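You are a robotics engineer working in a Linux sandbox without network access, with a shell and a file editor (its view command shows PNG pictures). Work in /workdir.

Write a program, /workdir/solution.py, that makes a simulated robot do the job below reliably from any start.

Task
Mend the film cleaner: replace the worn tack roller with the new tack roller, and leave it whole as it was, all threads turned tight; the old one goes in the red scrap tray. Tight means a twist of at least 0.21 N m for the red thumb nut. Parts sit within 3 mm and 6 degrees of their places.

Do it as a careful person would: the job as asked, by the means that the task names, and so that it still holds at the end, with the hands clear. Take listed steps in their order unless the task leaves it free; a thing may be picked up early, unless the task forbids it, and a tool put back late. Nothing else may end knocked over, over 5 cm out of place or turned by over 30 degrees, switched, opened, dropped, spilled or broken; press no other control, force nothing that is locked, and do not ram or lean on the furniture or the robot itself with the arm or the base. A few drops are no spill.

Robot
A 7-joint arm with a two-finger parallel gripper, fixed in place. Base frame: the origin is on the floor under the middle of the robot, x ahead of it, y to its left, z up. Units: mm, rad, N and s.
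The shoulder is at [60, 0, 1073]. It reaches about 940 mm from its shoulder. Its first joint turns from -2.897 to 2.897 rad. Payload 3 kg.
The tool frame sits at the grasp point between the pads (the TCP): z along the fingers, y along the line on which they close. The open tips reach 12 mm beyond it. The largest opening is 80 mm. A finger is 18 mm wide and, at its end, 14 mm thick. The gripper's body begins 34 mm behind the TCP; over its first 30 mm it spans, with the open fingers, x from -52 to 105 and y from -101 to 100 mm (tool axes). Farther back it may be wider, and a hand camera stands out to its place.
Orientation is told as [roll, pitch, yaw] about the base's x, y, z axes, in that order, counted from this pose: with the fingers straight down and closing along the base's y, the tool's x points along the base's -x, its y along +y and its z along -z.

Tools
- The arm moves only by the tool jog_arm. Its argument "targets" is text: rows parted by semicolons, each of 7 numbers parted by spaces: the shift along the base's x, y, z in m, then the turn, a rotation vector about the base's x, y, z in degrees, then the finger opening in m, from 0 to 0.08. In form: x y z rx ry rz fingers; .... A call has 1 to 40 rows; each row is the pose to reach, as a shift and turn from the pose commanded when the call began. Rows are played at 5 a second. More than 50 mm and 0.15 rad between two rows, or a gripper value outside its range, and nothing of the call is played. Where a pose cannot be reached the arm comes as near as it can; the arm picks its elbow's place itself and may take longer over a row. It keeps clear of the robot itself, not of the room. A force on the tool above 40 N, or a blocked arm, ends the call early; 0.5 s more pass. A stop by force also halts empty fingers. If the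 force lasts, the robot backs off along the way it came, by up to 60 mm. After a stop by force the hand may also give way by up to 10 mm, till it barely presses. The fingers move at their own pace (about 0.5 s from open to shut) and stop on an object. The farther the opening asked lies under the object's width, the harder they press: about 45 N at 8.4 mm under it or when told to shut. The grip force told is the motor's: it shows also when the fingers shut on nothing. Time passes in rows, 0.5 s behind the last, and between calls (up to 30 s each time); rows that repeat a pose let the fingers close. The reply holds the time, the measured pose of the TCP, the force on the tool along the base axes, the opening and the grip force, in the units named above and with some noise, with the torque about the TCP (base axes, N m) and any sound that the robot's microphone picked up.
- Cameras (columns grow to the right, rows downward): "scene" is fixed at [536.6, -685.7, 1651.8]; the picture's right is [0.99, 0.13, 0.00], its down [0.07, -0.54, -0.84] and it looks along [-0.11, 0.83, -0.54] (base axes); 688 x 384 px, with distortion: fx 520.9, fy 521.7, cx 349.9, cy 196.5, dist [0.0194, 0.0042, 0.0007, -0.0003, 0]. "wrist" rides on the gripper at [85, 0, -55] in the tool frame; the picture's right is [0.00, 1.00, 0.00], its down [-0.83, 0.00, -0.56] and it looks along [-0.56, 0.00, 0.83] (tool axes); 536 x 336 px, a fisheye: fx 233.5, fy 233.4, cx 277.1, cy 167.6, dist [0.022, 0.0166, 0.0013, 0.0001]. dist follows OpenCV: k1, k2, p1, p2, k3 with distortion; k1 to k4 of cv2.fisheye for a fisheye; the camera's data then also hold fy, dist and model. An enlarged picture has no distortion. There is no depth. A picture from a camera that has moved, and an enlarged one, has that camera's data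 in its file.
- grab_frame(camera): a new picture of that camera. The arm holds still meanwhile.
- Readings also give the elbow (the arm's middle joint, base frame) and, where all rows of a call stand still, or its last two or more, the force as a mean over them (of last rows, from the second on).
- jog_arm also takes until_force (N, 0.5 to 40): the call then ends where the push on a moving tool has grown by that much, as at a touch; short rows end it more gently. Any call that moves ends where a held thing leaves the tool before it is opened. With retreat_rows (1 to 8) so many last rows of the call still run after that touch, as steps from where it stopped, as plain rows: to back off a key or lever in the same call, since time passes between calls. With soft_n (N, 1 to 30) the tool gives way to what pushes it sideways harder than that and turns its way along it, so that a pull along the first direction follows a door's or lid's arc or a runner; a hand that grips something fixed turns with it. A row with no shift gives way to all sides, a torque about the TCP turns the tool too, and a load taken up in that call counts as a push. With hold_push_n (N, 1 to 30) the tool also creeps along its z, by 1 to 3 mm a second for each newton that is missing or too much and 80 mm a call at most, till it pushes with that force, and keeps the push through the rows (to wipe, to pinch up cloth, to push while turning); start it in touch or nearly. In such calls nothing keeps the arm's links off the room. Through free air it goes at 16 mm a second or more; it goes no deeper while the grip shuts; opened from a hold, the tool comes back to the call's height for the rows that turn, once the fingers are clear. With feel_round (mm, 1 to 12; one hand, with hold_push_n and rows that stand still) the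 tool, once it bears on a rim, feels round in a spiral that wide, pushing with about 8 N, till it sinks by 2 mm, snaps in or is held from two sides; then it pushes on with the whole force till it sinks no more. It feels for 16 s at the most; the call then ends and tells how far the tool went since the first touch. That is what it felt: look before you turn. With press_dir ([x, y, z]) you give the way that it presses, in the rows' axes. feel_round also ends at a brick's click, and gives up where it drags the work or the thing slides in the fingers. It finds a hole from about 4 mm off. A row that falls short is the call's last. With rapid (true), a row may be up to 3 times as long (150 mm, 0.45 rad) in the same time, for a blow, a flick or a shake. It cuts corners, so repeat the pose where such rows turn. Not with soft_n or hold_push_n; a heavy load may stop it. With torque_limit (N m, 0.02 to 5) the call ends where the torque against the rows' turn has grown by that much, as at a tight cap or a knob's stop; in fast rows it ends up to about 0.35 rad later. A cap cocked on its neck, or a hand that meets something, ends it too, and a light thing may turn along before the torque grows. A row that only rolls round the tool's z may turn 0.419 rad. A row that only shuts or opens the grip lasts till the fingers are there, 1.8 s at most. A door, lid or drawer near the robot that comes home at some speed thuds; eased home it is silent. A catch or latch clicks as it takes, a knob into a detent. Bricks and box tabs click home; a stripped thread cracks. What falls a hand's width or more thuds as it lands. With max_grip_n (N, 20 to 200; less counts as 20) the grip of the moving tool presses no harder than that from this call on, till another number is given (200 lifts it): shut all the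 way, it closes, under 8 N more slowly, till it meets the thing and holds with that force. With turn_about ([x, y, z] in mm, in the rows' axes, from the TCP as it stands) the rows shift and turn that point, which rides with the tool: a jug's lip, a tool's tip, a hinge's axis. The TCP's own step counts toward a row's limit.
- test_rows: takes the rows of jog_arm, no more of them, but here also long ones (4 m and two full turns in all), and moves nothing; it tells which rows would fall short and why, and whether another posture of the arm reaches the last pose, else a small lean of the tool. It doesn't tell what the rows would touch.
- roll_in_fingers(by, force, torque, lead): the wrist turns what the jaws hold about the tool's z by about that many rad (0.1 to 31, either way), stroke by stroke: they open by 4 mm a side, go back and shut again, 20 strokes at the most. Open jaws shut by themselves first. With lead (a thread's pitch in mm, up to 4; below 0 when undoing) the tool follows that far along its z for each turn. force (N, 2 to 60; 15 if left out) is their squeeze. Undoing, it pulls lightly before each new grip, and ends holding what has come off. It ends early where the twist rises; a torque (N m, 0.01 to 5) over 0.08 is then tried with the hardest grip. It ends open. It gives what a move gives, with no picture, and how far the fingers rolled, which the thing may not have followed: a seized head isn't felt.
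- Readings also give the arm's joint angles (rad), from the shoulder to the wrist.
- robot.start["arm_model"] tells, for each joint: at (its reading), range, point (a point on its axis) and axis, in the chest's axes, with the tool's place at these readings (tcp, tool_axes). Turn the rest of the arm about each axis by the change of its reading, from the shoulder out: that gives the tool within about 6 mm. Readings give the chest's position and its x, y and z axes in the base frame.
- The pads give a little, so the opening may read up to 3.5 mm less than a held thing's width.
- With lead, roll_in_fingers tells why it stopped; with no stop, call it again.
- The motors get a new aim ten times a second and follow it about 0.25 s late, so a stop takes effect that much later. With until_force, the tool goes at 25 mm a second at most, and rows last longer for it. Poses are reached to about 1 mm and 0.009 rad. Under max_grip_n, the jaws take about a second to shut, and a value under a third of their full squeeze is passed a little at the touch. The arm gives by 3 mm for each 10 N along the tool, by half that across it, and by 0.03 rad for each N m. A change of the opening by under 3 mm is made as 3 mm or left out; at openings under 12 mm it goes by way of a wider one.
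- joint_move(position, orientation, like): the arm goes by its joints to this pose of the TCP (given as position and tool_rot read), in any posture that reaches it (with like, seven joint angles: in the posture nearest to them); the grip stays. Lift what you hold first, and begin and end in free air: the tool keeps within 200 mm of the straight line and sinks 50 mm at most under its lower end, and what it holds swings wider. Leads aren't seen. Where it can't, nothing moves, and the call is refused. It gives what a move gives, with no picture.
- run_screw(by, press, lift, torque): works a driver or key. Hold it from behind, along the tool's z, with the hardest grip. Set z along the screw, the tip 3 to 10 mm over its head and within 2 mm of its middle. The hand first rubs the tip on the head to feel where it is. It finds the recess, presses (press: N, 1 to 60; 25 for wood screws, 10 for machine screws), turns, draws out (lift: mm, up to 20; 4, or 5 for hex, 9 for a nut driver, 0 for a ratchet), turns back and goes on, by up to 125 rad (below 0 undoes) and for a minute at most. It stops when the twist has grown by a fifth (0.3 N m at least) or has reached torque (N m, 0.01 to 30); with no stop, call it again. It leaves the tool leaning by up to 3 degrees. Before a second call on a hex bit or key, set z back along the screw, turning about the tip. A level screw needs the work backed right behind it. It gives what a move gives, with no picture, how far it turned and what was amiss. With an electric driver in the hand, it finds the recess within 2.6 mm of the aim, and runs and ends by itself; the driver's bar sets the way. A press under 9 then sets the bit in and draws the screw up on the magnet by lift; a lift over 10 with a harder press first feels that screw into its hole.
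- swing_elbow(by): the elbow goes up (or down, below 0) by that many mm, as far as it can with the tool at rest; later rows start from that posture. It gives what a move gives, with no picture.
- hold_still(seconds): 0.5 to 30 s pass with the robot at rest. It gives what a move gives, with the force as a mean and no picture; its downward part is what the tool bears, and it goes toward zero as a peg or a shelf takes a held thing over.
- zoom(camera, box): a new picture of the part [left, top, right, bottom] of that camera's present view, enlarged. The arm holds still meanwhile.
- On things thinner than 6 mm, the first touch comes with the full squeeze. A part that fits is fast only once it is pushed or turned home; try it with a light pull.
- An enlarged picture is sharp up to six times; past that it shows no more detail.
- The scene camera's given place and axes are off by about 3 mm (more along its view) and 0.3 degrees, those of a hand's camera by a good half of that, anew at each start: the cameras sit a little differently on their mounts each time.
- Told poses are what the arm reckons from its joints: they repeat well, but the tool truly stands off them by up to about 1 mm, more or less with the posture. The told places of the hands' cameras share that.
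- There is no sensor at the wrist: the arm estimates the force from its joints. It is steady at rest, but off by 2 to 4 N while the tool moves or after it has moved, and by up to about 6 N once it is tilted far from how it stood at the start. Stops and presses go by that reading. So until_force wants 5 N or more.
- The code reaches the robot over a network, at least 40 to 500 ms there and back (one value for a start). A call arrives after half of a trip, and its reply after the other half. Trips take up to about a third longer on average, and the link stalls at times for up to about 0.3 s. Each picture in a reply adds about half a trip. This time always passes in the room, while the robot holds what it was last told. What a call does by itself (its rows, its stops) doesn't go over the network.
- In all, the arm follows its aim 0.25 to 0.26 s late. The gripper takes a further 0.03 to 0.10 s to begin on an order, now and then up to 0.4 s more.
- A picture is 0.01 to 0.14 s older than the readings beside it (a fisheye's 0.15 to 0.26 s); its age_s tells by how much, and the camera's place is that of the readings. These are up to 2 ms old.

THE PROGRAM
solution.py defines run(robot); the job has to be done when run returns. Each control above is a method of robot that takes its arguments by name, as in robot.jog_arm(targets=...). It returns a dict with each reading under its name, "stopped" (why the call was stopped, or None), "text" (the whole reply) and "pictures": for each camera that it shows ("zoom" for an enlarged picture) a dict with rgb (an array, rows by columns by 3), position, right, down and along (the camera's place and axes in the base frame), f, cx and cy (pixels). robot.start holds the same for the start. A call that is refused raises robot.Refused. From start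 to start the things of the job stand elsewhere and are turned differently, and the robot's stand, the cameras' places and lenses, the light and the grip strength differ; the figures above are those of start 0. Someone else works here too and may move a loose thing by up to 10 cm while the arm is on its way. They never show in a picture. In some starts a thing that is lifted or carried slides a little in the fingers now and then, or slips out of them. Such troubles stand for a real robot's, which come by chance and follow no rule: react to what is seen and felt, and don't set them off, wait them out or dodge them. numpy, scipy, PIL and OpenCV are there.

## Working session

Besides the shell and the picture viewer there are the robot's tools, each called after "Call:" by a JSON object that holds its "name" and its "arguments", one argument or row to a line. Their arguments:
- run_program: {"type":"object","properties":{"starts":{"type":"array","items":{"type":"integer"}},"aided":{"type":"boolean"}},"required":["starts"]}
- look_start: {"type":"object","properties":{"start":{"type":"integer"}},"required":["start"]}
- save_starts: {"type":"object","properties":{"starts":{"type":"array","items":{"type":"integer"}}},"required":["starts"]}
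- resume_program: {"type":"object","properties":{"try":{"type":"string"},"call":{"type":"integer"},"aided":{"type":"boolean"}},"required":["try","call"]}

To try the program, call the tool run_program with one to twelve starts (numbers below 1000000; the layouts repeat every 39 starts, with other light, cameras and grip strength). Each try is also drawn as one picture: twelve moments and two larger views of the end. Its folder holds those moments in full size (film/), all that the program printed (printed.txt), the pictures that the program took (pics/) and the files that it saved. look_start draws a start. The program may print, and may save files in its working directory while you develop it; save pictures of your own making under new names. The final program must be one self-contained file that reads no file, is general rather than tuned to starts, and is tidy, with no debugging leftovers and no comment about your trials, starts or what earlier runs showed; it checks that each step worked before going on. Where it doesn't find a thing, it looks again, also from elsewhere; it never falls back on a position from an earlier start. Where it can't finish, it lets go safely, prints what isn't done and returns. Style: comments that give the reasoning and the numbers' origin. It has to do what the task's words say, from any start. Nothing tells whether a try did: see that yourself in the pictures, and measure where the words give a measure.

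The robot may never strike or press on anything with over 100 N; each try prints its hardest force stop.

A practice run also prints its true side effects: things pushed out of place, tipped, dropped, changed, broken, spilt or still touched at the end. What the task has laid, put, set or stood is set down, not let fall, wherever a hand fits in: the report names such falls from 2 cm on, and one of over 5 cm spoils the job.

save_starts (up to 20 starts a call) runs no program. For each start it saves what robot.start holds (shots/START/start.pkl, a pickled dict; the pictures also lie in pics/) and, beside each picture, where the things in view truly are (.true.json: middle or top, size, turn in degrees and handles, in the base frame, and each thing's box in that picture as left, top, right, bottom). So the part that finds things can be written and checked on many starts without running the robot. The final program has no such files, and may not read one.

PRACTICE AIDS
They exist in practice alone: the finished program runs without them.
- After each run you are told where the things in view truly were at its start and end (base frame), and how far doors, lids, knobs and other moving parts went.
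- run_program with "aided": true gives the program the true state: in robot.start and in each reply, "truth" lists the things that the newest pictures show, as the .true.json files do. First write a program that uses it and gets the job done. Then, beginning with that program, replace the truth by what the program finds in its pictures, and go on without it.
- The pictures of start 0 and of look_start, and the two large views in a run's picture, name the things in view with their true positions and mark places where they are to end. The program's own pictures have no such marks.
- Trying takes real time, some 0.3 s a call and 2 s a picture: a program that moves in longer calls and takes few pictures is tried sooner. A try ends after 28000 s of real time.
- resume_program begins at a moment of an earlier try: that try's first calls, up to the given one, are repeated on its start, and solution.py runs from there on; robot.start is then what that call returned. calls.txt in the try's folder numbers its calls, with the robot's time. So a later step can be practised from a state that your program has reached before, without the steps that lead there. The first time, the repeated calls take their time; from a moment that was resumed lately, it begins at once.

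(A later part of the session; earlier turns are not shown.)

```bash
cd /workdir && wc -l src/*.py && cat build.sh && cat src/c_vision.py
```

```text
  106 src/a_geometry.py
  115 src/b_parts.py
  302 src/c_vision.py
  192 src/d_arm.py
  268 src/e_plan.py
  649 src/f_job.py
   78 src/z_dev.py
 1710 total
#!/bin/bash
# build.sh [final | extra files...]
cat src/[a-f]_*.py > solution.py
if [ "$1" != final ]; then cat src/z_dev.py "$@" >> solution.py; fi
python -c "import ast;ast.parse(open('solution.py').read())"
# ======================================================================================
# Seeing
# ======================================================================================

# The hand camera's told seat on the tool; the program measures how far it is off.
MOUNT = np.array([[0, -0.8269, -0.5624, 85], [1, 0, 0, 0], [0, -0.5624, 0.8269, -55], [0, 0, 0, 1.0]])
# Mixes of red, green and blue that are higher on a part than beside it. They are linear,
# so blur does not shift an edge. Red is weighted to be 0 on the yellow bar.
HUES = {"red": (1, -1.3, 0), "not red": (-1, 1.3, 0), "yellow": (0, 1, -1), "blue": (-1, 0, 1),
        "dark": (-0.5, -0.5, -0.5)}


class View:
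    """A picture, its camera's pose, and boxes (pose, low, high) that hide things in it."""

    def __init__(self, picture, pose=None, screens=()):
        self.picture, self.pose, self.screens = picture, pose, list(screens)
        if pose is None:
            self.pose = shift(*picture["position"])
            self.pose[:3, :3] = np.array([picture[name] for name in ("right", "down", "along")]).T
        # The palest third of a picture is table, walls and robot: that is taken for white.
        rgb = picture["rgb"].astype(np.float32)
        pale = rgb.min(axis=-1)
        self.colour = rgb / (np.median(rgb[pale >= np.percentile(pale, 70)], axis=0) + 1)

    def project(self, points):
        """Pixels of points, by OpenCV's lens models; -1 where they are not in the picture."""
        p = self.picture
        x, y, z = np.moveaxis(moved(inverse(self.pose), points), -1, 0)
        if p["model"] == "fisheye":
            across = np.hypot(x, y) + 1e-9
            angle = np.arctan2(across, z)
            scale = angle * np.polyval([*p["dist"][::-1], 1], angle ** 2) / across
            x, y, good = x * scale, y * scale, angle < 62 * DEG  # farther out it is black
        else:
            x, y = x / np.maximum(z, 1), y / np.maximum(z, 1)
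            k1, k2, p1, p2, k3 = p["dist"]
            r2 = np.minimum(x * x + y * y, 2)
            scale, good = np.polyval([k3, k2, k1, 1], r2), (z > 1) & (r2 < 2)
            x, y = (x * scale + 2 * p1 * x * y + p2 * (r2 + 2 * x * x),
                    y * scale + 2 * p2 * x * y + p1 * (r2 + 2 * y * y))
        # cx and cy count from a pixel's corner, OpenCV counts from its middle.
        pixels = np.stack([p["f"] * x + p["cx"], p["fy"] * y + p["cy"]], axis=-1) - 0.5
        good &= ((pixels >= 0) & (pixels <= np.subtract(self.colour.shape[1::-1], 1))).all(axis=-1)
        return np.where(good[..., None], pixels, -1).astype(np.float32)

    def rays(self, pixels):
        """The directions (base frame) in which pixels look."""
        p = self.picture
        lens = np.array([[p["f"], 0, p["cx"]], [0, p["fy"], p["cy"]], [0, 0, 1]])
        undistort = cv2.fisheye.undistortPoints if p["model"] == "fisheye" else cv2.undistortPoints
        flat = undistort(pixels[:, None] + 0.5, lens, np.array(p["dist"], float))[:, 0]
        return unit(np.c_[flat, np.ones(len(flat))] @ self.pose[:3, :3].T)

    def sample(self, grid):
        """Colours at a grid of points, and which of the points are in plain sight."""
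        pixels = self.project(grid)
        seen = pixels[..., 0] >= 0
        for pose, low, high in self.screens:
            back = inverse(pose)
            seen[seen] = ~box_between(moved(back, place(self.pose)), moved(back, grid[seen]), low, high)
        return cv2.remap(self.colour, pixels, None, cv2.INTER_LINEAR), seen

    def behind(self, screens):
        """The same view with more things in the way."""
        view = copy.copy(self)
        view.screens = self.screens + list(screens)
        return view


def outline(solid, eye, count=72):
    """Points on a solid's outline as seen from the eye, with the ways along it and outward."""
    middle = solid.middle
    rays = unit(solid.corners - eye)
    ahead = unit(rays[np.argmax(solid.corners[:, 0])] + rays[np.argmin(solid.corners[:, 0])] + unit(middle - eye))
    flat = rays @ np.linalg.svd(ahead[None])[2][1:].T / np.maximum(rays @ ahead, 0.02)[:, None]
    ring = solid.corners[ConvexHull(flat, qhull_options="QJ").vertices]
    sides = np.roll(ring, -1, axis=0) - ring
    # Long sides get fewer points than their due, so that a part's short ends have their say.
    lengths = np.linalg.norm(sides, axis=1)
    lengths = np.minimum(lengths, np.sqrt(40 * lengths))
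    ends = np.cumsum(lengths)
    at = (np.arange(count) + 0.5) / count * ends[-1]
    i = np.searchsorted(ends, at)
    points = ring[i] + sides[i] * (1 - (ends[i] - at) / lengths[i])[:, None]
    outward = unit(np.cross(sides[i], points - eye))
    outward *= np.sign(np.sum(outward * (points - middle), axis=1))[:, None]
    return points, unit(sides[i]), outward


def find_edges(view, solids, pose, reach):
    """Looks for each solid's outline up to `reach` mm (3 px at least) beside where it should be.

    Gives for each solid: how many outline points are in sight, those at which an edge was
    found, the normals of the planes through the camera in which these edges lie, and the
    width of a pixel there.
    """
    eye = moved(inverse(pose), place(view.pose))
    steps = np.linspace(-1, 1, 41)
    found = []
    for solid in solids:
        points, along, outward = outline(solid, eye)
        pixel = np.linalg.norm(points - eye, axis=1) / view.picture["f"]
        span = np.maximum(reach, 3 * pixel)
        lines = points[:, None] + outward[:, None] * np.outer(span, steps)[..., None]
        colour, seen = view.sample(moved(pose, lines))
        clear = seen[:, 12:29].all(axis=1)
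        for other in solids:
            if other is not solid and not other.hole:
                clear &= ~box_between(eye, points, *other.cover)
        clear &= clear.mean() > 0.2  # scraps of a mostly hidden outline only catch wrong edges
        # The slope is smoothed over about a pixel and scaled to the height of the step.
        blur = max(1.0, 16 * np.median(pixel / span))
        slope = ndimage.gaussian_filter1d(colour, blur, axis=1, order=1, mode="nearest") * blur * 2.5
        if solid.hue == "any":
            fall = np.linalg.norm(slope, axis=-1)
        else:
            fall = slope @ HUES[solid.hue] * (1 if solid.hole else -1)
        fall *= ndimage.minimum_filter1d(seen, 2 * int(2 * blur) + 1, axis=1)
        before, here, after = fall[:, :-2], fall[:, 1:-1], fall[:, 2:]
        peaks = here * (here >= np.maximum(before, after)) * (np.minimum(before, after) > 0)
        best = np.arange(len(points)), np.argmax(np.minimum(peaks, 0.3) * np.exp(-steps[1:-1] ** 2), axis=1)
        good = clear & (peaks[best] > 0.035)  # above the grain
        between = (before - after)[best] / np.minimum(before - 2 * here + after, -1e-9)[best] / 2
        offset = span * (steps[1:-1][best[1]] + between / 20)
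        normals = unit(np.cross(along, points + outward * offset[:, None] - eye))
        normals = normals @ (inverse(view.pose) @ pose)[:3, :3].T
        found.append((clear.sum(), points[good], normals[good], pixel[good]))
    return found


# What a fit gives: the pose, the share of the outline that was found (for the worst solid, and
# for all solids and holes together), and the correction to the camera's seat.
Match = collections.namedtuple("Match", "pose share overall fix")


def fit(views, solids, pose, spread, reaches=(8, 4, 2, 1.2), mount_spread=(0,) * 6):
    """Moves a part's pose until its outline lies on the edges in the pictures.

    `spread` tells how far each of the six freedoms (the part's axes) may be off; with
    `mount_spread` the camera's seat on the hand is fitted too.
    """
    spread = np.r_[spread, mount_spread]
    free = spread > 0

    def state(values):
        step = np.zeros(12)
        step[free] = values * spread[free]
        return pose @ nudge(step[:6]), nudge(step[6:])

    def misses(values, edges):
        """Distances from the edges, in units of their noise: 0.2 mm and a third of a pixel."""
        part, fix = state(values)
        to_cameras = [inverse(view.pose @ fix) @ part for view in views]
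        return [[np.sum(moved(to_camera, points) * normals, axis=1) / np.hypot(0.2, 0.35 * pixel)
                 for _, points, normals, pixel in found] for to_camera, found in zip(to_cameras, edges)]

    def residuals(values, edges, scale):
        """Far misses count less (Cauchy). Neighbouring points err alike, so the spread counts thrice."""
        miss = np.concatenate([*itertools.chain(*misses(values, edges))]) / scale
        return np.r_[np.sign(miss) * scale * np.sqrt(np.log1p(miss ** 2)), np.sqrt(3) * values]

    values = np.zeros(free.sum())
    for reach in reaches:
        part, fix = state(values)
        edges = []
        for view in map(copy.copy, views):
            view.pose = view.pose @ fix
            edges.append(find_edges(view, solids, part, reach))
        values = least_squares(residuals, values, args=(edges, reach), method="lm", max_nfev=150).x
    hits = np.sum([[np.sum(np.abs(miss) < 3) for miss in row] for row in misses(values, edges)], axis=0)
    tried = np.sum([[entry[0] for entry in found] for found in edges], axis=0)
    shares = [hit / n for hit, n, solid in zip(hits, tried, solids) if n and not solid.hole]
    part, fix = state(values)
    return Match(part, min(shares, default=0.0), hits.sum() / max(tried.sum(), 1), fix)


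def best_match(matches, good):
    """The first match with a good share, or else the best one. Later ones are not worked out."""
    best = Match(None, 0.0, 0.0, None)
    for match in matches:
        if match.share > best.share:
            best = match
        if best.share > good:
            break
    return best


def ramp(value, none, full):
    return np.clip((value - none) / (full - none), 0, 1)


def colour_maps(colour):
    """How much each pixel is of each colour, from 0 to 1. Shares of the sum are proof against shade."""
    r, g, b = np.moveaxis(colour, -1, 0)
    total = r + g + b + 0.1
    maps = {"red": ramp((r - np.maximum(g, b)) / total, 0.12, 0.22),
            "yellow": ramp((np.minimum(r, g) - b) / total, 0.14, 0.22),
            "blue": ramp((b - r) / total, 0.2, 0.32)}
    # The light is uneven, so dark and white are what stands out within 17 pixels or cells.
    plain, window = 1 - np.maximum.reduce(list(maps.values())), np.ones((17, 17), np.uint8)
    maps["dark"] = plain * ramp(total / cv2.morphologyEx(total, cv2.MORPH_CLOSE, window), 0.85, 0.6)
    maps["white"] = plain * ramp(total / cv2.morphologyEx(total, cv2.MORPH_OPEN, window), 1.1, 1.3)
    # The worn roller is as grey as the table, but has brown and blue patches.
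    tint = (b - r) / total
    patches = cv2.blur(np.abs(tint - cv2.medianBlur(tint, 5)), (5, 5))
    maps["mottled"] = cv2.erode(plain, window[:3, :3]) * ramp(patches, 0.003, 0.009)
    return maps


def find_machine(view, shoulder):
    """The machine's pose from one picture, or None.

    Each yellow patch is tried as the bar, whose length gives its distance. The bars drawn on
    the instruction card are small, so they come out far beyond the arm's reach.
    """
    yellow = (colour_maps(view.colour)["yellow"] > 0.5).astype(np.uint8)
    _, labels, stats, _ = cv2.connectedComponentsWithStats(yellow)
    best, best_share = None, 0.5
    for label in 1 + np.argsort(-stats[1:, cv2.CC_STAT_AREA])[:8]:
        rays = view.rays(np.argwhere(labels == label)[:, ::-1])
        if len(rays) < 40 or rays[:, 2].max() > -0.1:
            continue
        flat = rays / -rays[:, 2:]
        way = np.linalg.svd(flat - flat.mean(axis=0), full_matrices=False)[2][0]
        first, last = np.percentile(flat @ way, (1, 99))
        middle = flat.mean(axis=0) + way * ((first + last) / 2 - flat.mean(axis=0) @ way)
        middle = place(view.pose) + middle * 250 / (last - first)
        if np.linalg.norm(middle - shoulder) > 1100:
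            continue
        way *= np.sign(np.cross(way, middle - shoulder)[2])
        guess = level(middle - UP * BAR_SEAT, np.arctan2(way[1], way[0]))
        match = fit([view], MACHINE_TOP, guess, (60, 60, 60, 0, 0, 0.1), (14, 10, 6, 3, 2))
        if match.share > best_share:
            best, best_share = match.pose, match.share
    return best


CELL = 3.0  # of all maps of the table


def cells(middle, half):
    spans = (np.arange(m - h, m + h, CELL) for m, h in zip(middle, half))
    return np.stack(np.meshgrid(*spans, indexing="ij"), axis=-1)


class TopView:
    """Pictures laid onto a level plane of the machine's frame. The table's colour is made 1."""

    def __init__(self, views, frame, grid, height):
        self.frame, self.grid, self.height = frame, grid, height
        points = moved(frame, np.dstack([grid, np.full(grid.shape[:2], height)]))
        self.colours, weights = [], []
        for view in views:
            colour, seen = view.sample(points)
            # Steep sight counts most: there things hide the least of the table.
            weight = seen * unit(place(view.pose) - points)[..., 2] ** 8
            # Each picture has its own exposure. Most of the grey under the camera is table.
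            grey = (weight > 0.1 * weight.max()) & (np.ptp(colour, axis=-1) < 0.25 * colour.mean(axis=-1))
            self.colours.append(colour / (np.median(colour[grey], axis=0) if grey.any() else 1))
            weights.append(weight)
        self.seen = np.sum(weights, axis=0) > 1e-5
        self.weights = (weights / (np.sum(weights, axis=0) + 1e-12)).astype(np.float32)

    def bare(self):
        """How much each cell shows the table's own colour, shaded or not, and no edge."""
        votes = 0
        for colour, weight in zip(self.colours, self.weights):
            ratio = np.log(cv2.GaussianBlur(colour, (0, 0), 1) + 0.02)
            light = ratio.mean(axis=-1)
            even = (np.ptp(ratio, axis=-1) < 0.13) & (np.hypot(*np.gradient(light)) < 0.03)
            votes = votes + weight * (even & (light > -0.5) & (light < 0.3))
        return votes

    def candidates(self, part, allowed):
        """Poses in the allowed cells at which the part's marks stand out, the best first."""
        blend = np.einsum("vxy,vxyc->xyc", self.weights, self.colours)
        maps = colour_maps(np.where(self.seen[..., None], blend, 1).astype(np.float32))
        # A part that is half hidden rather goes on out of sight than over bare table.
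        # Blur makes the score peak where a mark lies in the middle of its patch.
        maps = {name: cv2.GaussianBlur(np.where(self.seen, values, 0.25), (0, 0), 1.5) for name, values in maps.items()}
        count = int((np.hypot(*part.half[:2]) + 25) / CELL)
        x, y = np.mgrid[-count:count + 1, -count:count + 1] * CELL
        yaws = [0.0] if part.kind == "nut" else np.arange(0, 180, 5) * DEG
        scores = []
        for yaw in yaws:
            along, across, marks = x * np.cos(yaw) + y * np.sin(yaw), y * np.cos(yaw) - x * np.sin(yaw), []
            for colour, at, length, width in part.marks:
                out = np.maximum(np.abs(along - at) - length, np.abs(across) - width)
                inside, around = out <= 0, (out > 10) & (out < 22)
                kernel = inside / inside.sum() - around / around.sum()
                marks.append(cv2.filter2D(maps[colour], -1, kernel, borderType=cv2.BORDER_CONSTANT))
            scores.append((np.min(marks, axis=0) + np.mean(marks, axis=0)) / 2)
        score, which = np.max(scores, axis=0) * allowed, np.argmax(scores, axis=0)
        for _ in range(4):
            cell = np.unravel_index(np.argmax(score), score.shape)
            if score[cell] < 0.25:
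                return
            yield self.frame @ level((*self.grid[cell], self.height), yaws[which[cell]])
            score[np.linalg.norm(self.grid - self.grid[cell], axis=-1) < 25] = 0
```

```bash
cd /workdir && cat src/f_job.py
```

```text
# ======================================================================================
# The job
# ======================================================================================

# The shares of an outline that have to show for a part to count as seen, and as plainly seen.
FOUND, PLAIN = 0.55, 0.8
# The arm's estimate of a torque carries its joints' friction, up to about 0.2 N m. So a nut is
# run down to half as much again as the 0.21 N m asked for, and then eased on to nearly thrice.
SNUG, TIGHT = 0.33, 0.6
# Where a part does not go in, it is tried a little to each side (machine's x and y).
ASIDE = ((0, 0), (1, 0), (-1, 0), (0, 1), (0, -1), (2, 0), (-2, 0), (1, 1), (-1, -1), (1, -1), (-1, 1))


class Job:
    def __init__(self, robot):
        self.arm = Arm(robot)
        self.nuts = [thumb_nut("left thumb nut"), thumb_nut("right thumb nut")]
        self.bar = bridge_bar()
        self.white = roller("white adhesive roll", "white", "any")
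        self.worn = roller("worn tack roller", "mottled", "any")
        self.new = roller("new tack roller", "blue", "blue")
        self.tray = scrap_tray()
        self.parts = [*self.nuts, self.bar, self.white, self.worn, self.new, self.tray]
        self.frame = self.bench = None
        self.seats = {}

    # ---- Finding things ---------------------------------------------------------------

    def sight_machine(self):
        """Roughly finds the machine. Where the arm hides it, the arm turns aside."""
        arm, start = self.arm, self.arm.pose
        for swing in (0, -25, 20, -50, -75, -100):
            about = shift(*arm.shoulder) @ turn(z=swing * DEG) @ shift(*-arm.shoulder)
            arm.go(about @ start)
            views = [arm.look_from_afar(), arm.look()]
            for view in views:
                pose = find_machine(view, arm.shoulder)
                if pose is not None:
                    # Two cameras far apart tell the distance much better than one.
                    both = fit(views, MACHINE_TOP, pose, (40, 40, 40, 0, 0, 0.05), (30, 15, 8, 4))
                    return both.pose if both.share > FOUND else pose
        raise Mishap("the machine is not in sight")

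    def within_reach(self, pose):
        """The pose, drawn toward the robot or pushed away from it as far as reach and room need."""
        arm, bench = self.arm, self.bench
        terrain, hand = bench and bench.terrain(12), surface(hand_boxes(80), 12)
        for pull in sorted(range(-200, 400, 20), key=abs):
            near = shift(*(pull * arm.inward(pose))) @ pose
            if arm.reaches(near) and (bench is None or bench.headroom(terrain, near, hand) > 5):
                return near
        raise Mishap("a place to look from is out of reach")

    def hover(self, part, tool):
        """Goes to where the camera has a lying part in the middle of its picture, turned as `tool`.

        A held roller fills the picture's middle, so then the hand keeps 150 mm to the side.
        """
        arm = self.arm
        pose = tool_at(place(at_height(part.pose, self.frame[2, 3] + 175)), arm.split(tool)[1] - np.pi, 20 * DEG)
        if arm.held:
            outward = place(pose) - moved(self.frame, (0, 300, 0))  # from the card, which stands tall
            pose = pose @ shift(y=np.copysign(150, pose[:3, 1] @ outward))
        self.travel(self.within_reach(pose))

    def overview(self, x, y=-40):
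        """From here the camera takes in the table's depth, and the card is well behind the hand."""
        return self.within_reach(self.frame @ tool_at((x, y, 330), -90 * DEG, 15 * DEG))

    def measure_machine(self):
        """Finds the machine to a few tenths of a mm, and the camera's true seat with it.

        Each nut is seen with the hand turned three ways: an error of the seat turns with the
        hand, the nut does not. Two leaning views tell the seat's height.
        """
        arm, views = self.arm, []
        self.frame = self.sight_machine()
        for x in (0, -260, 260):
            arm.go(self.overview(x))
            views.append(arm.look())
            near = find_machine(views[-1], arm.shoulder) if x == 0 else None
            self.frame, share, _, _ = fit(views, MACHINE_TOP, self.frame if near is None else near,
                                          (20, 20, 20, 0, 0, 0.05), (20, 10, 5, 3), (0, 0, 0, 0.005, 0.005, 0.005))
        if share < FOUND:
            raise Mishap("the machine is not where it seemed to be")
        close = []
        for x, yaw, pitch in ((STUD, 180, -20), (STUD, 120, 0), (STUD, -135, 0), (STUD, -30, 0),
                              (-STUD, -10, 25), (-STUD, -30, 0), (-STUD, -135, 0), (-STUD, 120, 0)):
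            point = moved(self.frame, (x, 0, 190 if pitch else 180))
            arm.go(self.within_reach(tool_at(point, arm.bearing(point) + yaw * DEG, pitch * DEG)))
            close.append(arm.look())
        self.frame, share, _, fix = fit(close, MACHINE_TOP, self.frame, (8, 8, 8, 0, 0, 0.03), (8, 6, 4, 2, 1.2, 1.2),
                                        mount_spread=(3, 3, 4, 0.006, 0.006, 0.006))
        if share < FOUND:
            raise Mishap("the machine's top does not look as it should")
        arm.mount = arm.mount @ fix
        for view in views:
            view.pose = view.pose @ fix
        return views

    def prepare(self):
        views = self.measure_machine()
        places = {self.nuts[0]: (-STUD, 0, NUT_SEAT), self.nuts[1]: (STUD, 0, NUT_SEAT), self.bar: (0, 0, BAR_SEAT),
                  self.white: (0, 0, ROLL_SEAT), self.worn: (0, 0, TACK_SEAT)}
        for part, point in places.items():
            part.pose = part.seat = self.seats[part] = self.frame @ shift(*point)
        self.seats[self.new] = self.seats[self.worn]
        self.bench = Bench(self.arm, self.frame, self.parts)
        # Nothing is taken apart before the new roller and the tray have been found.
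        for part in (self.tray, self.new):
            if not self.spot(part, views):
                views += self.search(part)
        self.bench.learn(views)

    def fit_lying(self, part, views, guess):
        """The tray may lean on the machine's foot; all else lies flat. Wide reaches can catch
        the table's edge or a shadow, so narrow ones come first."""
        spread = [(10, 10, 3), (0.05, 0.05, 0.1)] if part is self.tray else [(10, 10, 1), (0, 0, 0.1)]
        spread = np.ravel(spread @ np.abs(guess[:3, :3]).round(2))
        views = [view.behind(self.bench.machine_screens()) for view in views]
        return best_match((fit(views, part.looks(guess), guess, spread, reaches)
                           for reaches in ((4, 3, 2, 1.2), (9, 6, 4, 2, 1.2))), PLAIN)

    def ways_to_lie(self, part, guess):
        """Poses to try around a guess. From above, a nut's outline is the same upside down as
        upright, so that is ruled out first, by the boss."""
        if part.kind != "nut":
            return [guess @ level((0, y, 0), yaw * DEG) for y, yaw in ((0, 0), (0, 3), (0, -3), (6, 0), (-6, 0))]
        foot = at_height(level(place(guess)), self.frame[2, 3])
        ways = [(0, 180), (0, 0)] + [(yaw, 90) for yaw in range(0, 360, 30)]
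        return [foot @ turn(z=yaw * DEG) @ nut_on_table(lean * DEG) for yaw, lean in ways]

    def spot(self, part, views, around=None):
        """Looks for a part on the table, within 160 mm of a pose or anywhere. Tells if it is found."""
        bench = self.bench
        grid, allowed = bench.grid, True
        if around is not None:
            middle = place(inverse(self.frame) @ around)[:2]
            grid = cells(middle, [190 + part.half[0]] * 2)
            allowed = np.linalg.norm(grid - middle, axis=-1) < 160
        # Not where other things are: a red key or a corner of the tray may look like a nut.
        taken = bench.floor | (bench.clutter > 0)
        for other in bench.loose(part):
            if other.kind == part.kind or (part.kind, other.kind) == ("nut", "tray"):
                taken = taken | (bench.distance(other, other.pose) < 5)
        allowed = allowed & ~bench.lookup(taken, grid)
        top = TopView([view.behind(bench.machine_screens()) for view in views], self.frame, grid, part.half[2])
        guesses = itertools.chain(top.candidates(part, allowed), [] if around is None else [around])
        match = best_match((self.fit_lying(part, views, pose)
                            for guess in guesses for pose in self.ways_to_lie(part, guess)), PLAIN)
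        if match.share < FOUND:
            return False
        # Of the poses that look alike, the nearest keeps the part the way round it was.
        was = match.pose if part.pose is None or part.kind == "nut" else part.pose
        part.pose = max(likenesses(part, match.pose), key=lambda same: same[:3, 0] @ was[:3, 0])
        if part is not self.tray:  # the table's height is known better than one picture tells it
            part.pose = raised(part.pose, self.frame[2, 3] - part.bottom(part.pose))
        return True

    def look_past(self):
        """A picture in which what the held part hides does not count."""
        arm = self.arm
        view = arm.look()
        return view.behind([(arm.pose @ arm.grasp, -arm.held.half - 2, arm.held.half + 2)]) if arm.held else view

    def search(self, part):
        """Looks the table over from one place after another. Gives the pictures."""
        views = []
        for x, y in ((0, -40), (-260, -40), (260, -40), (130, -160), (-130, -160), (-380, 60), (380, 0)):
            self.travel(self.overview(x, y))
            views.append(self.look_past())
            if self.spot(part, views[-1:]):
                return views
        raise Mishap(f"the {part.name} is nowhere to be seen")

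    def find(self, part):
        """Looks for a part that should lie under the hand. Tells if it still lay there."""
        was = part.pose
        if not self.spot(part, [self.look_past()], was):
            self.search(part)
            return False
        end = part.half * (part.kind != "nut")
        return np.linalg.norm(moved(was, end) - moved(part.pose, end)) < 12

    def seated(self, part, seat, within=1.5):
        """Whether the part is level and down in its seat.

        Heights show best aslant from the front. A roller's blocks are lost in the slots' shade.
        """
        point = place(inverse(self.frame) @ seat)
        self.travel(self.within_reach(self.frame @ tool_at((point[0], -25, max(point[2] + 45, 165)), -90 * DEG)))
        spread = (0.3, 0.3, 5, 0, 0, 0) if part.kind == "nut" else (1, 0.3, 5, 0, 0.05, 0.003)
        match = fit([self.arm.look()], part.solids[:1], seat, spread, (5, 3, 1.5))
        off = inverse(seat) @ match.pose
        return match.share > FOUND and abs(off[2, 3]) < within and tilt(off) < 1 * DEG

    def inspect(self, spread=(2, 0.5, 1.5, 0.02, 0.08, 0.005), sunk=False):
        """Measures how the held part sits now. Between flat pads it can only slide in their
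        plane and turn about the line on which they close; a roller can also spin.

        A guess far from the known grasp has to fit clearly better to be believed. Of a part
        that is `sunk` into the machine, blocks and holes are hidden or in shade.
        """
        arm, part = self.arm, self.arm.held
        view = arm.look()
        slides = [shift(x, 0, z) for x, z in ((0, 0), (-5, 0), (5, 0), (0, 5), (0, -5), (-11, 0), (11, 0))]
        if part.kind == "nut":
            spread = (spread[0], 0.5, spread[2], 0, 0, 0)
        else:
            slides += [turn(y=angle * DEG) for angle in (6, -6, 14, -14, 24, -24)]
        spins = part.kind == "roller" and not sunk
        spread = np.add(spread, (0, 0, 0, 0.08 * spins, 0, 0))
        best, to_beat = None, 0.4
        for slide in slides:
            guess = arm.pose @ slide @ arm.grasp
            match = fit([view], part.solids[:1] if sunk else part.looks(guess), guess, spread, (4, 2, 1.2))
            if match.overall > to_beat:
                best, to_beat = match.pose, match.overall + 0.1
            if to_beat > 0.9:
                break
        if best is not None:
            seen = inverse(arm.pose) @ best
            arm.grasp = turn(y=rotvec(seen @ inverse(arm.grasp))[1]) @ arm.grasp
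            arm.grasp[:3, 3] = place(seen) * (1, 0, 1)
            # Square blocks jam in the slots from about 3 degrees on; the fit is good to 1.
            spin = rotvec(inverse(arm.grasp) @ seen)[0]
            if spins and abs(spin) > 1.5 * DEG:
                arm.grasp = arm.grasp @ turn(x=spin)

    # ---- Taking and leaving -----------------------------------------------------------

    def travel(self, target):
        self.arm.raise_elbow()
        self.arm.go(*self.bench.route(target))

    def close_on(self, part, pose):
        """Shuts the jaws, which draw the part into their middle and line it up with the pads."""
        arm = self.arm
        arm.fingers(0)
        if abs(arm.gap - part.width) > 4:
            arm.fingers(part.width + OPEN_BY)
            raise Mishap(f"the jaws did not close on the {part.name}")
        grasp = inverse(arm.pose) @ pose
        grasp[:3, :3] = (turn(*np.cross((0, 1, 0), grasp[:3, 0]) * grasp[1, 0]) @ grasp)[:3, :3]
        grasp[1, 3] = 0
        arm.held, arm.grasp, part.seat = part, grasp, None

    def let_go(self):
        """Opens the jaws and draws them off the part."""
        arm, part = self.arm, self.arm.held
        arm.held = None
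        arm.fingers(part.width + LET_GO_BY)
        arm.creep(way_off(arm.pose) * 45, 5, 20)

    def drag(self, part):
        """Slides a part away from what leaves the hand no room to grip it."""
        arm = self.arm
        tool, way = self.bench.plan_drag(part)
        arm.opening = 0.0
        self.travel(raised(tool, 20))
        arm.creep(place(tool) - place(arm.pose), 1, 15)
        arm.creep(place(way), 2, 25)
        arm.creep(UP * 40, 5, 20)
        arm.fingers(80)
        part.pose = way @ part.pose

    def pick(self, part, wanted):
        """Takes a part from the table. Someone may move it at any time, so it is looked at
        from above and again just before the fingers go down, until both looks agree."""
        arm = self.arm
        for _ in range(8):
            plan = self.bench.plan_pick(part, wanted)
            self.hover(part, plan[0] @ plan[1] if plan else arm.pose)
            if not self.find(part):
                continue
            plan = self.bench.plan_pick(part, wanted)
            if plan is None:
                self.drag(part)
                continue
            pose, hold, arm.opening = plan
            off = way_off(pose @ hold)
            self.travel(shift(*(off * 45)) @ pose @ hold)
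            seen, share, _, _ = self.fit_lying(part, [arm.look()], pose)
            if share < FOUND or np.linalg.norm(place(seen) - place(pose)) > 5:
                continue
            arm.go(shift(*(off * 30)) @ seen @ hold)
            arm.settle(shift(*(off * 30)) @ seen @ hold, within=0.6)
< truncated lines 288-333 >
...self, part, next_hold=None):
        """Lays the held part on a free place and sees that it lies there."""
        arm = self.arm
        next_hold = WORK_GRIPS[part.kind] if next_hold is None else next_hold
        pose = self.bench.plan_parking(part, inverse(arm.grasp), next_hold)
        try:
            self.travel(raised(pose, 25) @ inverse(arm.grasp))
            self.inspect()
            self.set_down(pose)
        except Mishap:
            if arm.held:  # something is in the way there, so the next try takes another place
                self.bench.open_table &= self.bench.distance(part, pose) > 10
            raise
        self.hover(part, arm.pose)
        self.find(part)

    def regrip(self, part, hold):
        """Changes the grip by way of the table, unless it is near the one wanted."""
        for _ in range(5):
            off = min((inverse(hold) @ inverse(same) for same in likenesses(part, self.arm.grasp)),
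                      key=lambda pose: np.linalg.norm(rotvec(pose)))
            lean = np.abs(rotvec(off))
            if np.abs(place(off)).max() < 5 and lean[1] < 6 * DEG and lean[0] < 3 * DEG:
                return
            self.park(part, hold)
            self.pick(part, hold)
        raise Mishap(f"the {part.name} cannot be gripped as it has to be")

    # ---- The nuts ---------------------------------------------------------------------

    def over_stud(self, seat):
        """A nut's pose on a stud for which the wrist is in the middle of its range."""
        return level(place(seat), self.arm.bearing(place(seat)) - 135 * DEG)

    def unscrew(self, nut):
        arm, seat = self.arm, self.over_stud(nut.seat)
        tool = seat @ WORK_GRIPS["nut"]
        arm.opening = nut.width + OPEN_BY
        self.travel(raised(tool, 40))
        arm.settle(raised(tool, 40), within=0.4)
        if arm.creep(UP * (tool[2, 3] - arm.pose[2, 3]), 2, 10) and arm.pose[2, 3] > tool[2, 3] + 3:
            raise Mishap(f"the fingers met something at the {nut.name}")
        # It takes six turns, and one call makes two or three. A nut that does not follow is
        # gripped harder.
        for force in (20, 20, 20, 20, 50, 50, 20, 20):
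            arm.roll(by=-31, force=force, lead=-THREAD_PITCH)
            if arm.gap < nut.width + 3:
                break
        else:
            raise Mishap(f"the {nut.name} does not come off")
        self.close_on(nut, arm.pose @ inverse(WORK_GRIPS["nut"]))
        if arm.creep(UP * 15, 1, 15):
            nut.seat = self.seats[nut]
            self.let_go()
            raise Mishap(f"the {nut.name} still hangs on its thread")
        self.inspect((0.5, 0.5, 3, 0, 0, 0))

    def screw_on(self, nut):
        arm, seat = self.arm, self.over_stud(self.seats[nut])
        self.regrip(nut, WORK_GRIPS["nut"])
        # On the thread's start it sits 4 mm lower than on top of the stud.
        start = raised(seat, THREAD_LENGTH)
        start = max(likenesses(nut, start), key=lambda pose: (pose @ inverse(arm.grasp))[:3, 0] @ seat[:3, 0])
        self.travel(raised(start, 12) @ inverse(arm.grasp))
        self.inspect((1, 0.5, 0.7, 0, 0, 0))
        for aside in ASIDE:
            tool = start @ shift(*np.multiply(aside, 1.4), 0) @ inverse(arm.grasp)
            arm.go(raised(tool, 9))
            arm.settle(raised(tool, 9))
            arm.creep(UP * -13, 0.5, 7)
            if arm.pose[2, 3] < tool[2, 3] + 2.2:
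                break
            arm.creep(UP * 5, 1, 20)
        else:
            raise Mishap(f"the {nut.name} does not go onto its stud")
        arm.held, nut.pose, nut.seat = None, seat, self.seats[nut]
        self.tighten(nut)

    def tighten(self, nut):
        """Turns until the twist has risen in two calls running, and sees that the nut is down."""
        arm, stops = self.arm, 0
        for call in range(9):
            # Two calls run the nut nearly down. From then on the pads need the hardest grip,
            # or they slide on it before it is tight.
            reply = arm.roll(by=6 if stops else 31, force=60 if stops or call > 1 else 20,
                             lead=THREAD_PITCH, torque=SNUG)
            stops = stops + 1 if "twist" in (reply["stopped"] or "") else 0
            if stops == 2:
                self.ease_home(nut)
                break
            # The fingers follow the nut down, but their tips stay 5 mm over the bar.
            arm.go(shift(*(place(nut.seat) + UP * 9 - place(arm.pose))) @ arm.pose, step=2)
        arm.creep(UP * 30, 5, 20)
        if stops < 2 or not self.seated(nut, nut.seat):
            if not self.seated(nut, raised(nut.seat, 5), within=7):
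                nut.seat, nut.lost_at = None, nut.pose
            raise Mishap(f"the {nut.name} is not down and tight")

    def ease_home(self, nut):
        """The last twist is slow, so that it ends at once. The pads hold best against a lobe's
        flank, and 46 degrees bring them to one: the lobes are 30 degrees apart."""
        arm = self.arm
        tool = raised(self.over_stud(nut.seat) @ WORK_GRIPS["nut"], 1)
        arm.go(tool, step=2)
        arm.settle(tool, within=0.5)
        arm.fingers(0)
        arm.play([arm.pose @ turn(z=angle * DEG) for angle in range(2, 48, 2)], torque_limit=TIGHT)
        arm.fingers(nut.width + 16)

    # ---- Rollers and bar --------------------------------------------------------------

    def scrap(self, part):
        """Lays the worn roller in the tray. Someone may move that, so it is looked at from
        beside it, where all of it shows, and again from just over it."""
        arm, tray = self.arm, self.tray
        for tries in range(8):
            self.hover(tray, tray.pose @ min(likenesses(tray, WORK_GRIPS["roller"]),
                                             key=lambda hold: arm.twist(tray.pose @ hold)))
            self.inspect()
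            if not self.find(tray):
                continue
            # Another grip means a way over the table, so it costs more.
            holds = [(0, inverse(arm.grasp))] + [(50 + cost, hold) for cost, hold in grips(part, rolls=(0,))]
            pose, hold = self.bench.plan_scrapping(part, tray, holds)
            if hold is not holds[0][1]:
                self.regrip(part, hold)
                continue
            self.travel(raised(pose @ hold, 42))
            if not self.over_tray() and tries < 4:  # by then the looks from beside it outweigh this one
                continue
            self.set_down(pose)
            if not self.in_tray(part):
                part.lost_at = pose
                raise Mishap(f"the {part.name} does not lie in the tray")
            return
        raise Mishap("the tray does not stay in one place")

    def over_tray(self):
        """Whether the tray is still under the hand. From so close the held roller hides most of
        its outline, so this goes by its colour: red within its rim, and none around it."""
        half = self.tray.half
        grid = cells((0, 0), half[:2] + 30)
        rim = moved(self.tray.pose, np.dstack([grid, np.full(grid.shape[:2], half[2])]))
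        colour, seen = self.look_past().sample(rim)
        outside = box_distance(grid, -half[:2], half[:2])
        wrong = (colour_maps(colour)["red"] > 0.5) != (outside < 0)
        return wrong[seen & (np.abs(outside) > 6)].mean() < 0.04

    def in_tray(self, part):
        """Whether a roller lies flat on the tray's floor, where its edges show against the red."""
        tray, solids = self.tray, roller("", "", "not red", "not red").solids
        self.hover(tray, self.arm.pose)
        view = self.arm.look()
        self.spot(tray, [view], tray.pose)
        was = inverse(tray.pose) @ part.pose
        ways = [(*place(was)[:2], heading(was))] + [(x, y, yaw) for x in (0, -14, 14) for y, yaw in (
            (0, 0), (-14, 0), (14, 0), (-28, 0), (28, 0), (0, 0.2), (0, -0.2))]
        guesses = (tray.pose @ level((x, y, 7), yaw) for x, y, yaw in ways)
        matches = (fit([view], solids, guess, (10, 10, 2, 0, 0, 0.1), (12, 8, 4, 2)) for guess in guesses)
        match = best_match(matches, FOUND)
        if match.share < FOUND:
            return False
        part.pose = match.pose
        ends_at = moved(inverse(tray.pose) @ match.pose, [(-89, 0, 0), (89, 0, 0)])
        return np.all(np.abs(ends_at - (0, 0, 7)) < (112, 42, 6))

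    def line_up(self, part, pose):
        """Brings the held part to a pose over the machine, by how it sits in the fingers now."""
        arm = self.arm
        self.regrip(part, WORK_GRIPS[part.kind])
        pose = max(likenesses(part, pose), key=lambda same: (same @ inverse(arm.grasp))[:3, 0] @ self.frame[:3, 0])
        for _ in range(3):
            self.travel(raised(pose, 16) @ inverse(arm.grasp))
            self.inspect()
            before = arm.grasp
            self.regrip(part, WORK_GRIPS[part.kind])
            if arm.grasp is before:
                break
        arm.go(pose @ inverse(arm.grasp), step=8)
        arm.settle(pose @ inverse(arm.grasp), ends(part, arm.grasp))

    def height_over(self, seat):
        return (self.arm.pose @ self.arm.grasp)[2, 3] - seat[2, 3]

    def slide_in(self, part, seat):
        """Lowers a roller down the slots, which leave its blocks about 0.4 mm of play.

        A push of 3 N on one end turns it in the pads, too little for the arm to feel, so the
        slots' chamfers cannot guide it: it sways through their mouths, and a picture tells
        whether an end has been left hanging.
        """
        arm = self.arm
        for _ in range(3):
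            stopped = arm.creep(UP * -10, 0.35, 18, (0.7, 0.7), self.frame)
            self.inspect(sunk=True)
            if stopped or tilt(arm.pose @ arm.grasp) > 7 * DEG:
                return False
        for _ in range(3):
            if self.height_over(seat) > 10:
                arm.creep(UP * (7 - self.height_over(seat)), 1.5, 15, (0.4, 0.4), self.frame)
            arm.creep(UP * (-4 - self.height_over(seat)), 0.5, 15, (0.4, 0.4), self.frame)
            self.inspect(sunk=True)
            if self.height_over(seat) < 1.8 and tilt(arm.pose @ arm.grasp) < 1.5 * DEG:
                return True
            arm.creep(UP * 2, 1, 20)
        return False

    def slip_over(self, part, seat):
        """Lowers the bar over the studs; its holes leave 0.7 mm of play."""
        arm = self.arm
        if not arm.creep(UP * -10, 0.5, 10, (0.5, 0.5), self.frame):
            arm.creep(UP * (-4 - self.height_over(seat)), 0.8, 10)
        self.inspect(sunk=True)
        return self.height_over(seat) < 2 and tilt(arm.pose @ arm.grasp) < 1.5 * DEG

    def put_in(self, part):
        """Sets a roller or the bar into its seat, and lets go only when it is down."""
        arm, seat = self.arm, self.seats[part]
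        top, lower = (STUD_TOP, self.slip_over) if part is self.bar else (POST_TOP, self.slide_in)
        mouth = self.frame @ shift(z=top + part.half[2] + 3)
        for tries, aside in enumerate(ASIDE, 1):
            self.line_up(part, mouth @ shift(*np.multiply(aside, 0.7), 0))
            if lower(part, seat):
                part.pose = part.seat = seat
                self.let_go()
                if not self.seated(part, seat):
                    raise Mishap(f"the {part.name} is not down in its seat")
                return
            arm.creep(UP * (16 - self.height_over(mouth)), 2, 30)
            if tries % 3 == 0:  # the table squares up a part that sits askew in the fingers
                self.park(part)
                self.pick(part, WORK_GRIPS[part.kind])
        raise Mishap(f"the {part.name} does not go in")

    # ---- The whole --------------------------------------------------------------------

    def take(self, part):
        if part.seat is None:
            self.pick(part, WORK_GRIPS[part.kind])
        elif part.kind == "nut":
            self.unscrew(part)
        else:
            self.lift_out(part)

    def recover(self, part):
        """Finds a part that has slipped. Tells whether it is the worn roller, lying in the tray."""
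        lost, seat, part.lost_at = part.lost_at, self.seats[part], None
        part.pose = level(place(at_height(lost, self.frame[2, 3] + part.half[2])), heading(lost))
        if np.linalg.norm(place(lost)[:2] - place(seat)[:2]) < 15 and self.seated(part, seat, within=8):
            part.pose = part.seat = seat
        elif part is self.worn and np.linalg.norm(place(lost) - place(self.tray.pose)) < 180 and self.in_tray(part):
            return True
        else:
            self.hover(part, self.arm.pose)
            self.find(part)
        return False

    def get_clear(self):
        """Straight up, until nothing is near the hand."""
        arm = self.arm
        rise = self.frame[2, 3] + 200 - arm.pose[2, 3]
        if rise > 0:
            arm.creep(UP * rise, 5, 30)

    def bring(self, part, put):
        """One step of the job. After a mishap it starts over from how things are then."""
        for _ in range(8):
            try:
                if part.lost_at is not None and self.recover(part):
                    return None
                if self.arm.held is not part:
                    self.take(part)
                return put(part)
            except (Mishap, self.arm.robot.Refused) as mishap:
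                print(f"Trying again: {mishap}.")
                with contextlib.suppress(Mishap):
                    self.get_clear()
        raise Mishap(f"the {part.name} could not be brought to its place")

    def steps(self):
        off = [(f"take off the {part.name}", part, self.park) for part in (*self.nuts, self.bar, self.white)]
        back = [(f"put in the {part.name}", part, self.put_in) for part in (self.new, self.white, self.bar)]
        return (off + [("lay the worn tack roller in the tray", self.worn, self.scrap)] + back
                + [(f"tighten the {nut.name}", nut, self.screw_on) for nut in self.nuts])

    def finish(self):
        """Leaves nothing in the hand, and the hand clear."""
        for _ in range(3 if self.bench else 0):
            with contextlib.suppress(Mishap, self.arm.robot.Refused):
                self.get_clear()
                if self.arm.held:
                    self.park(self.arm.held)
                self.travel(self.overview(0, -120))
                return


def way_off(tool):
    """The way in which open fingers leave a part: as steeply up as their plane allows."""
    return unit(UP - tool[:3, 1] * tool[2, 1])


def ends(part, grasp):
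    """The part's two ends in the tool frame."""
    return moved(grasp, np.outer((-0.9, 0.9), part.half * (1, 0, 0)))


def run(robot):
    job = Job(robot)
    steps = job.steps()
    try:
        job.prepare()
        while steps:
            job.bring(*steps[0][1:])
            print(f"Done: {steps.pop(0)[0]}.")
    except (Mishap, robot.Refused) as trouble:
        print(f"Stopped: {trouble}. Not done: {'; '.join(step[0] for step in steps)}.")
    job.finish()
```

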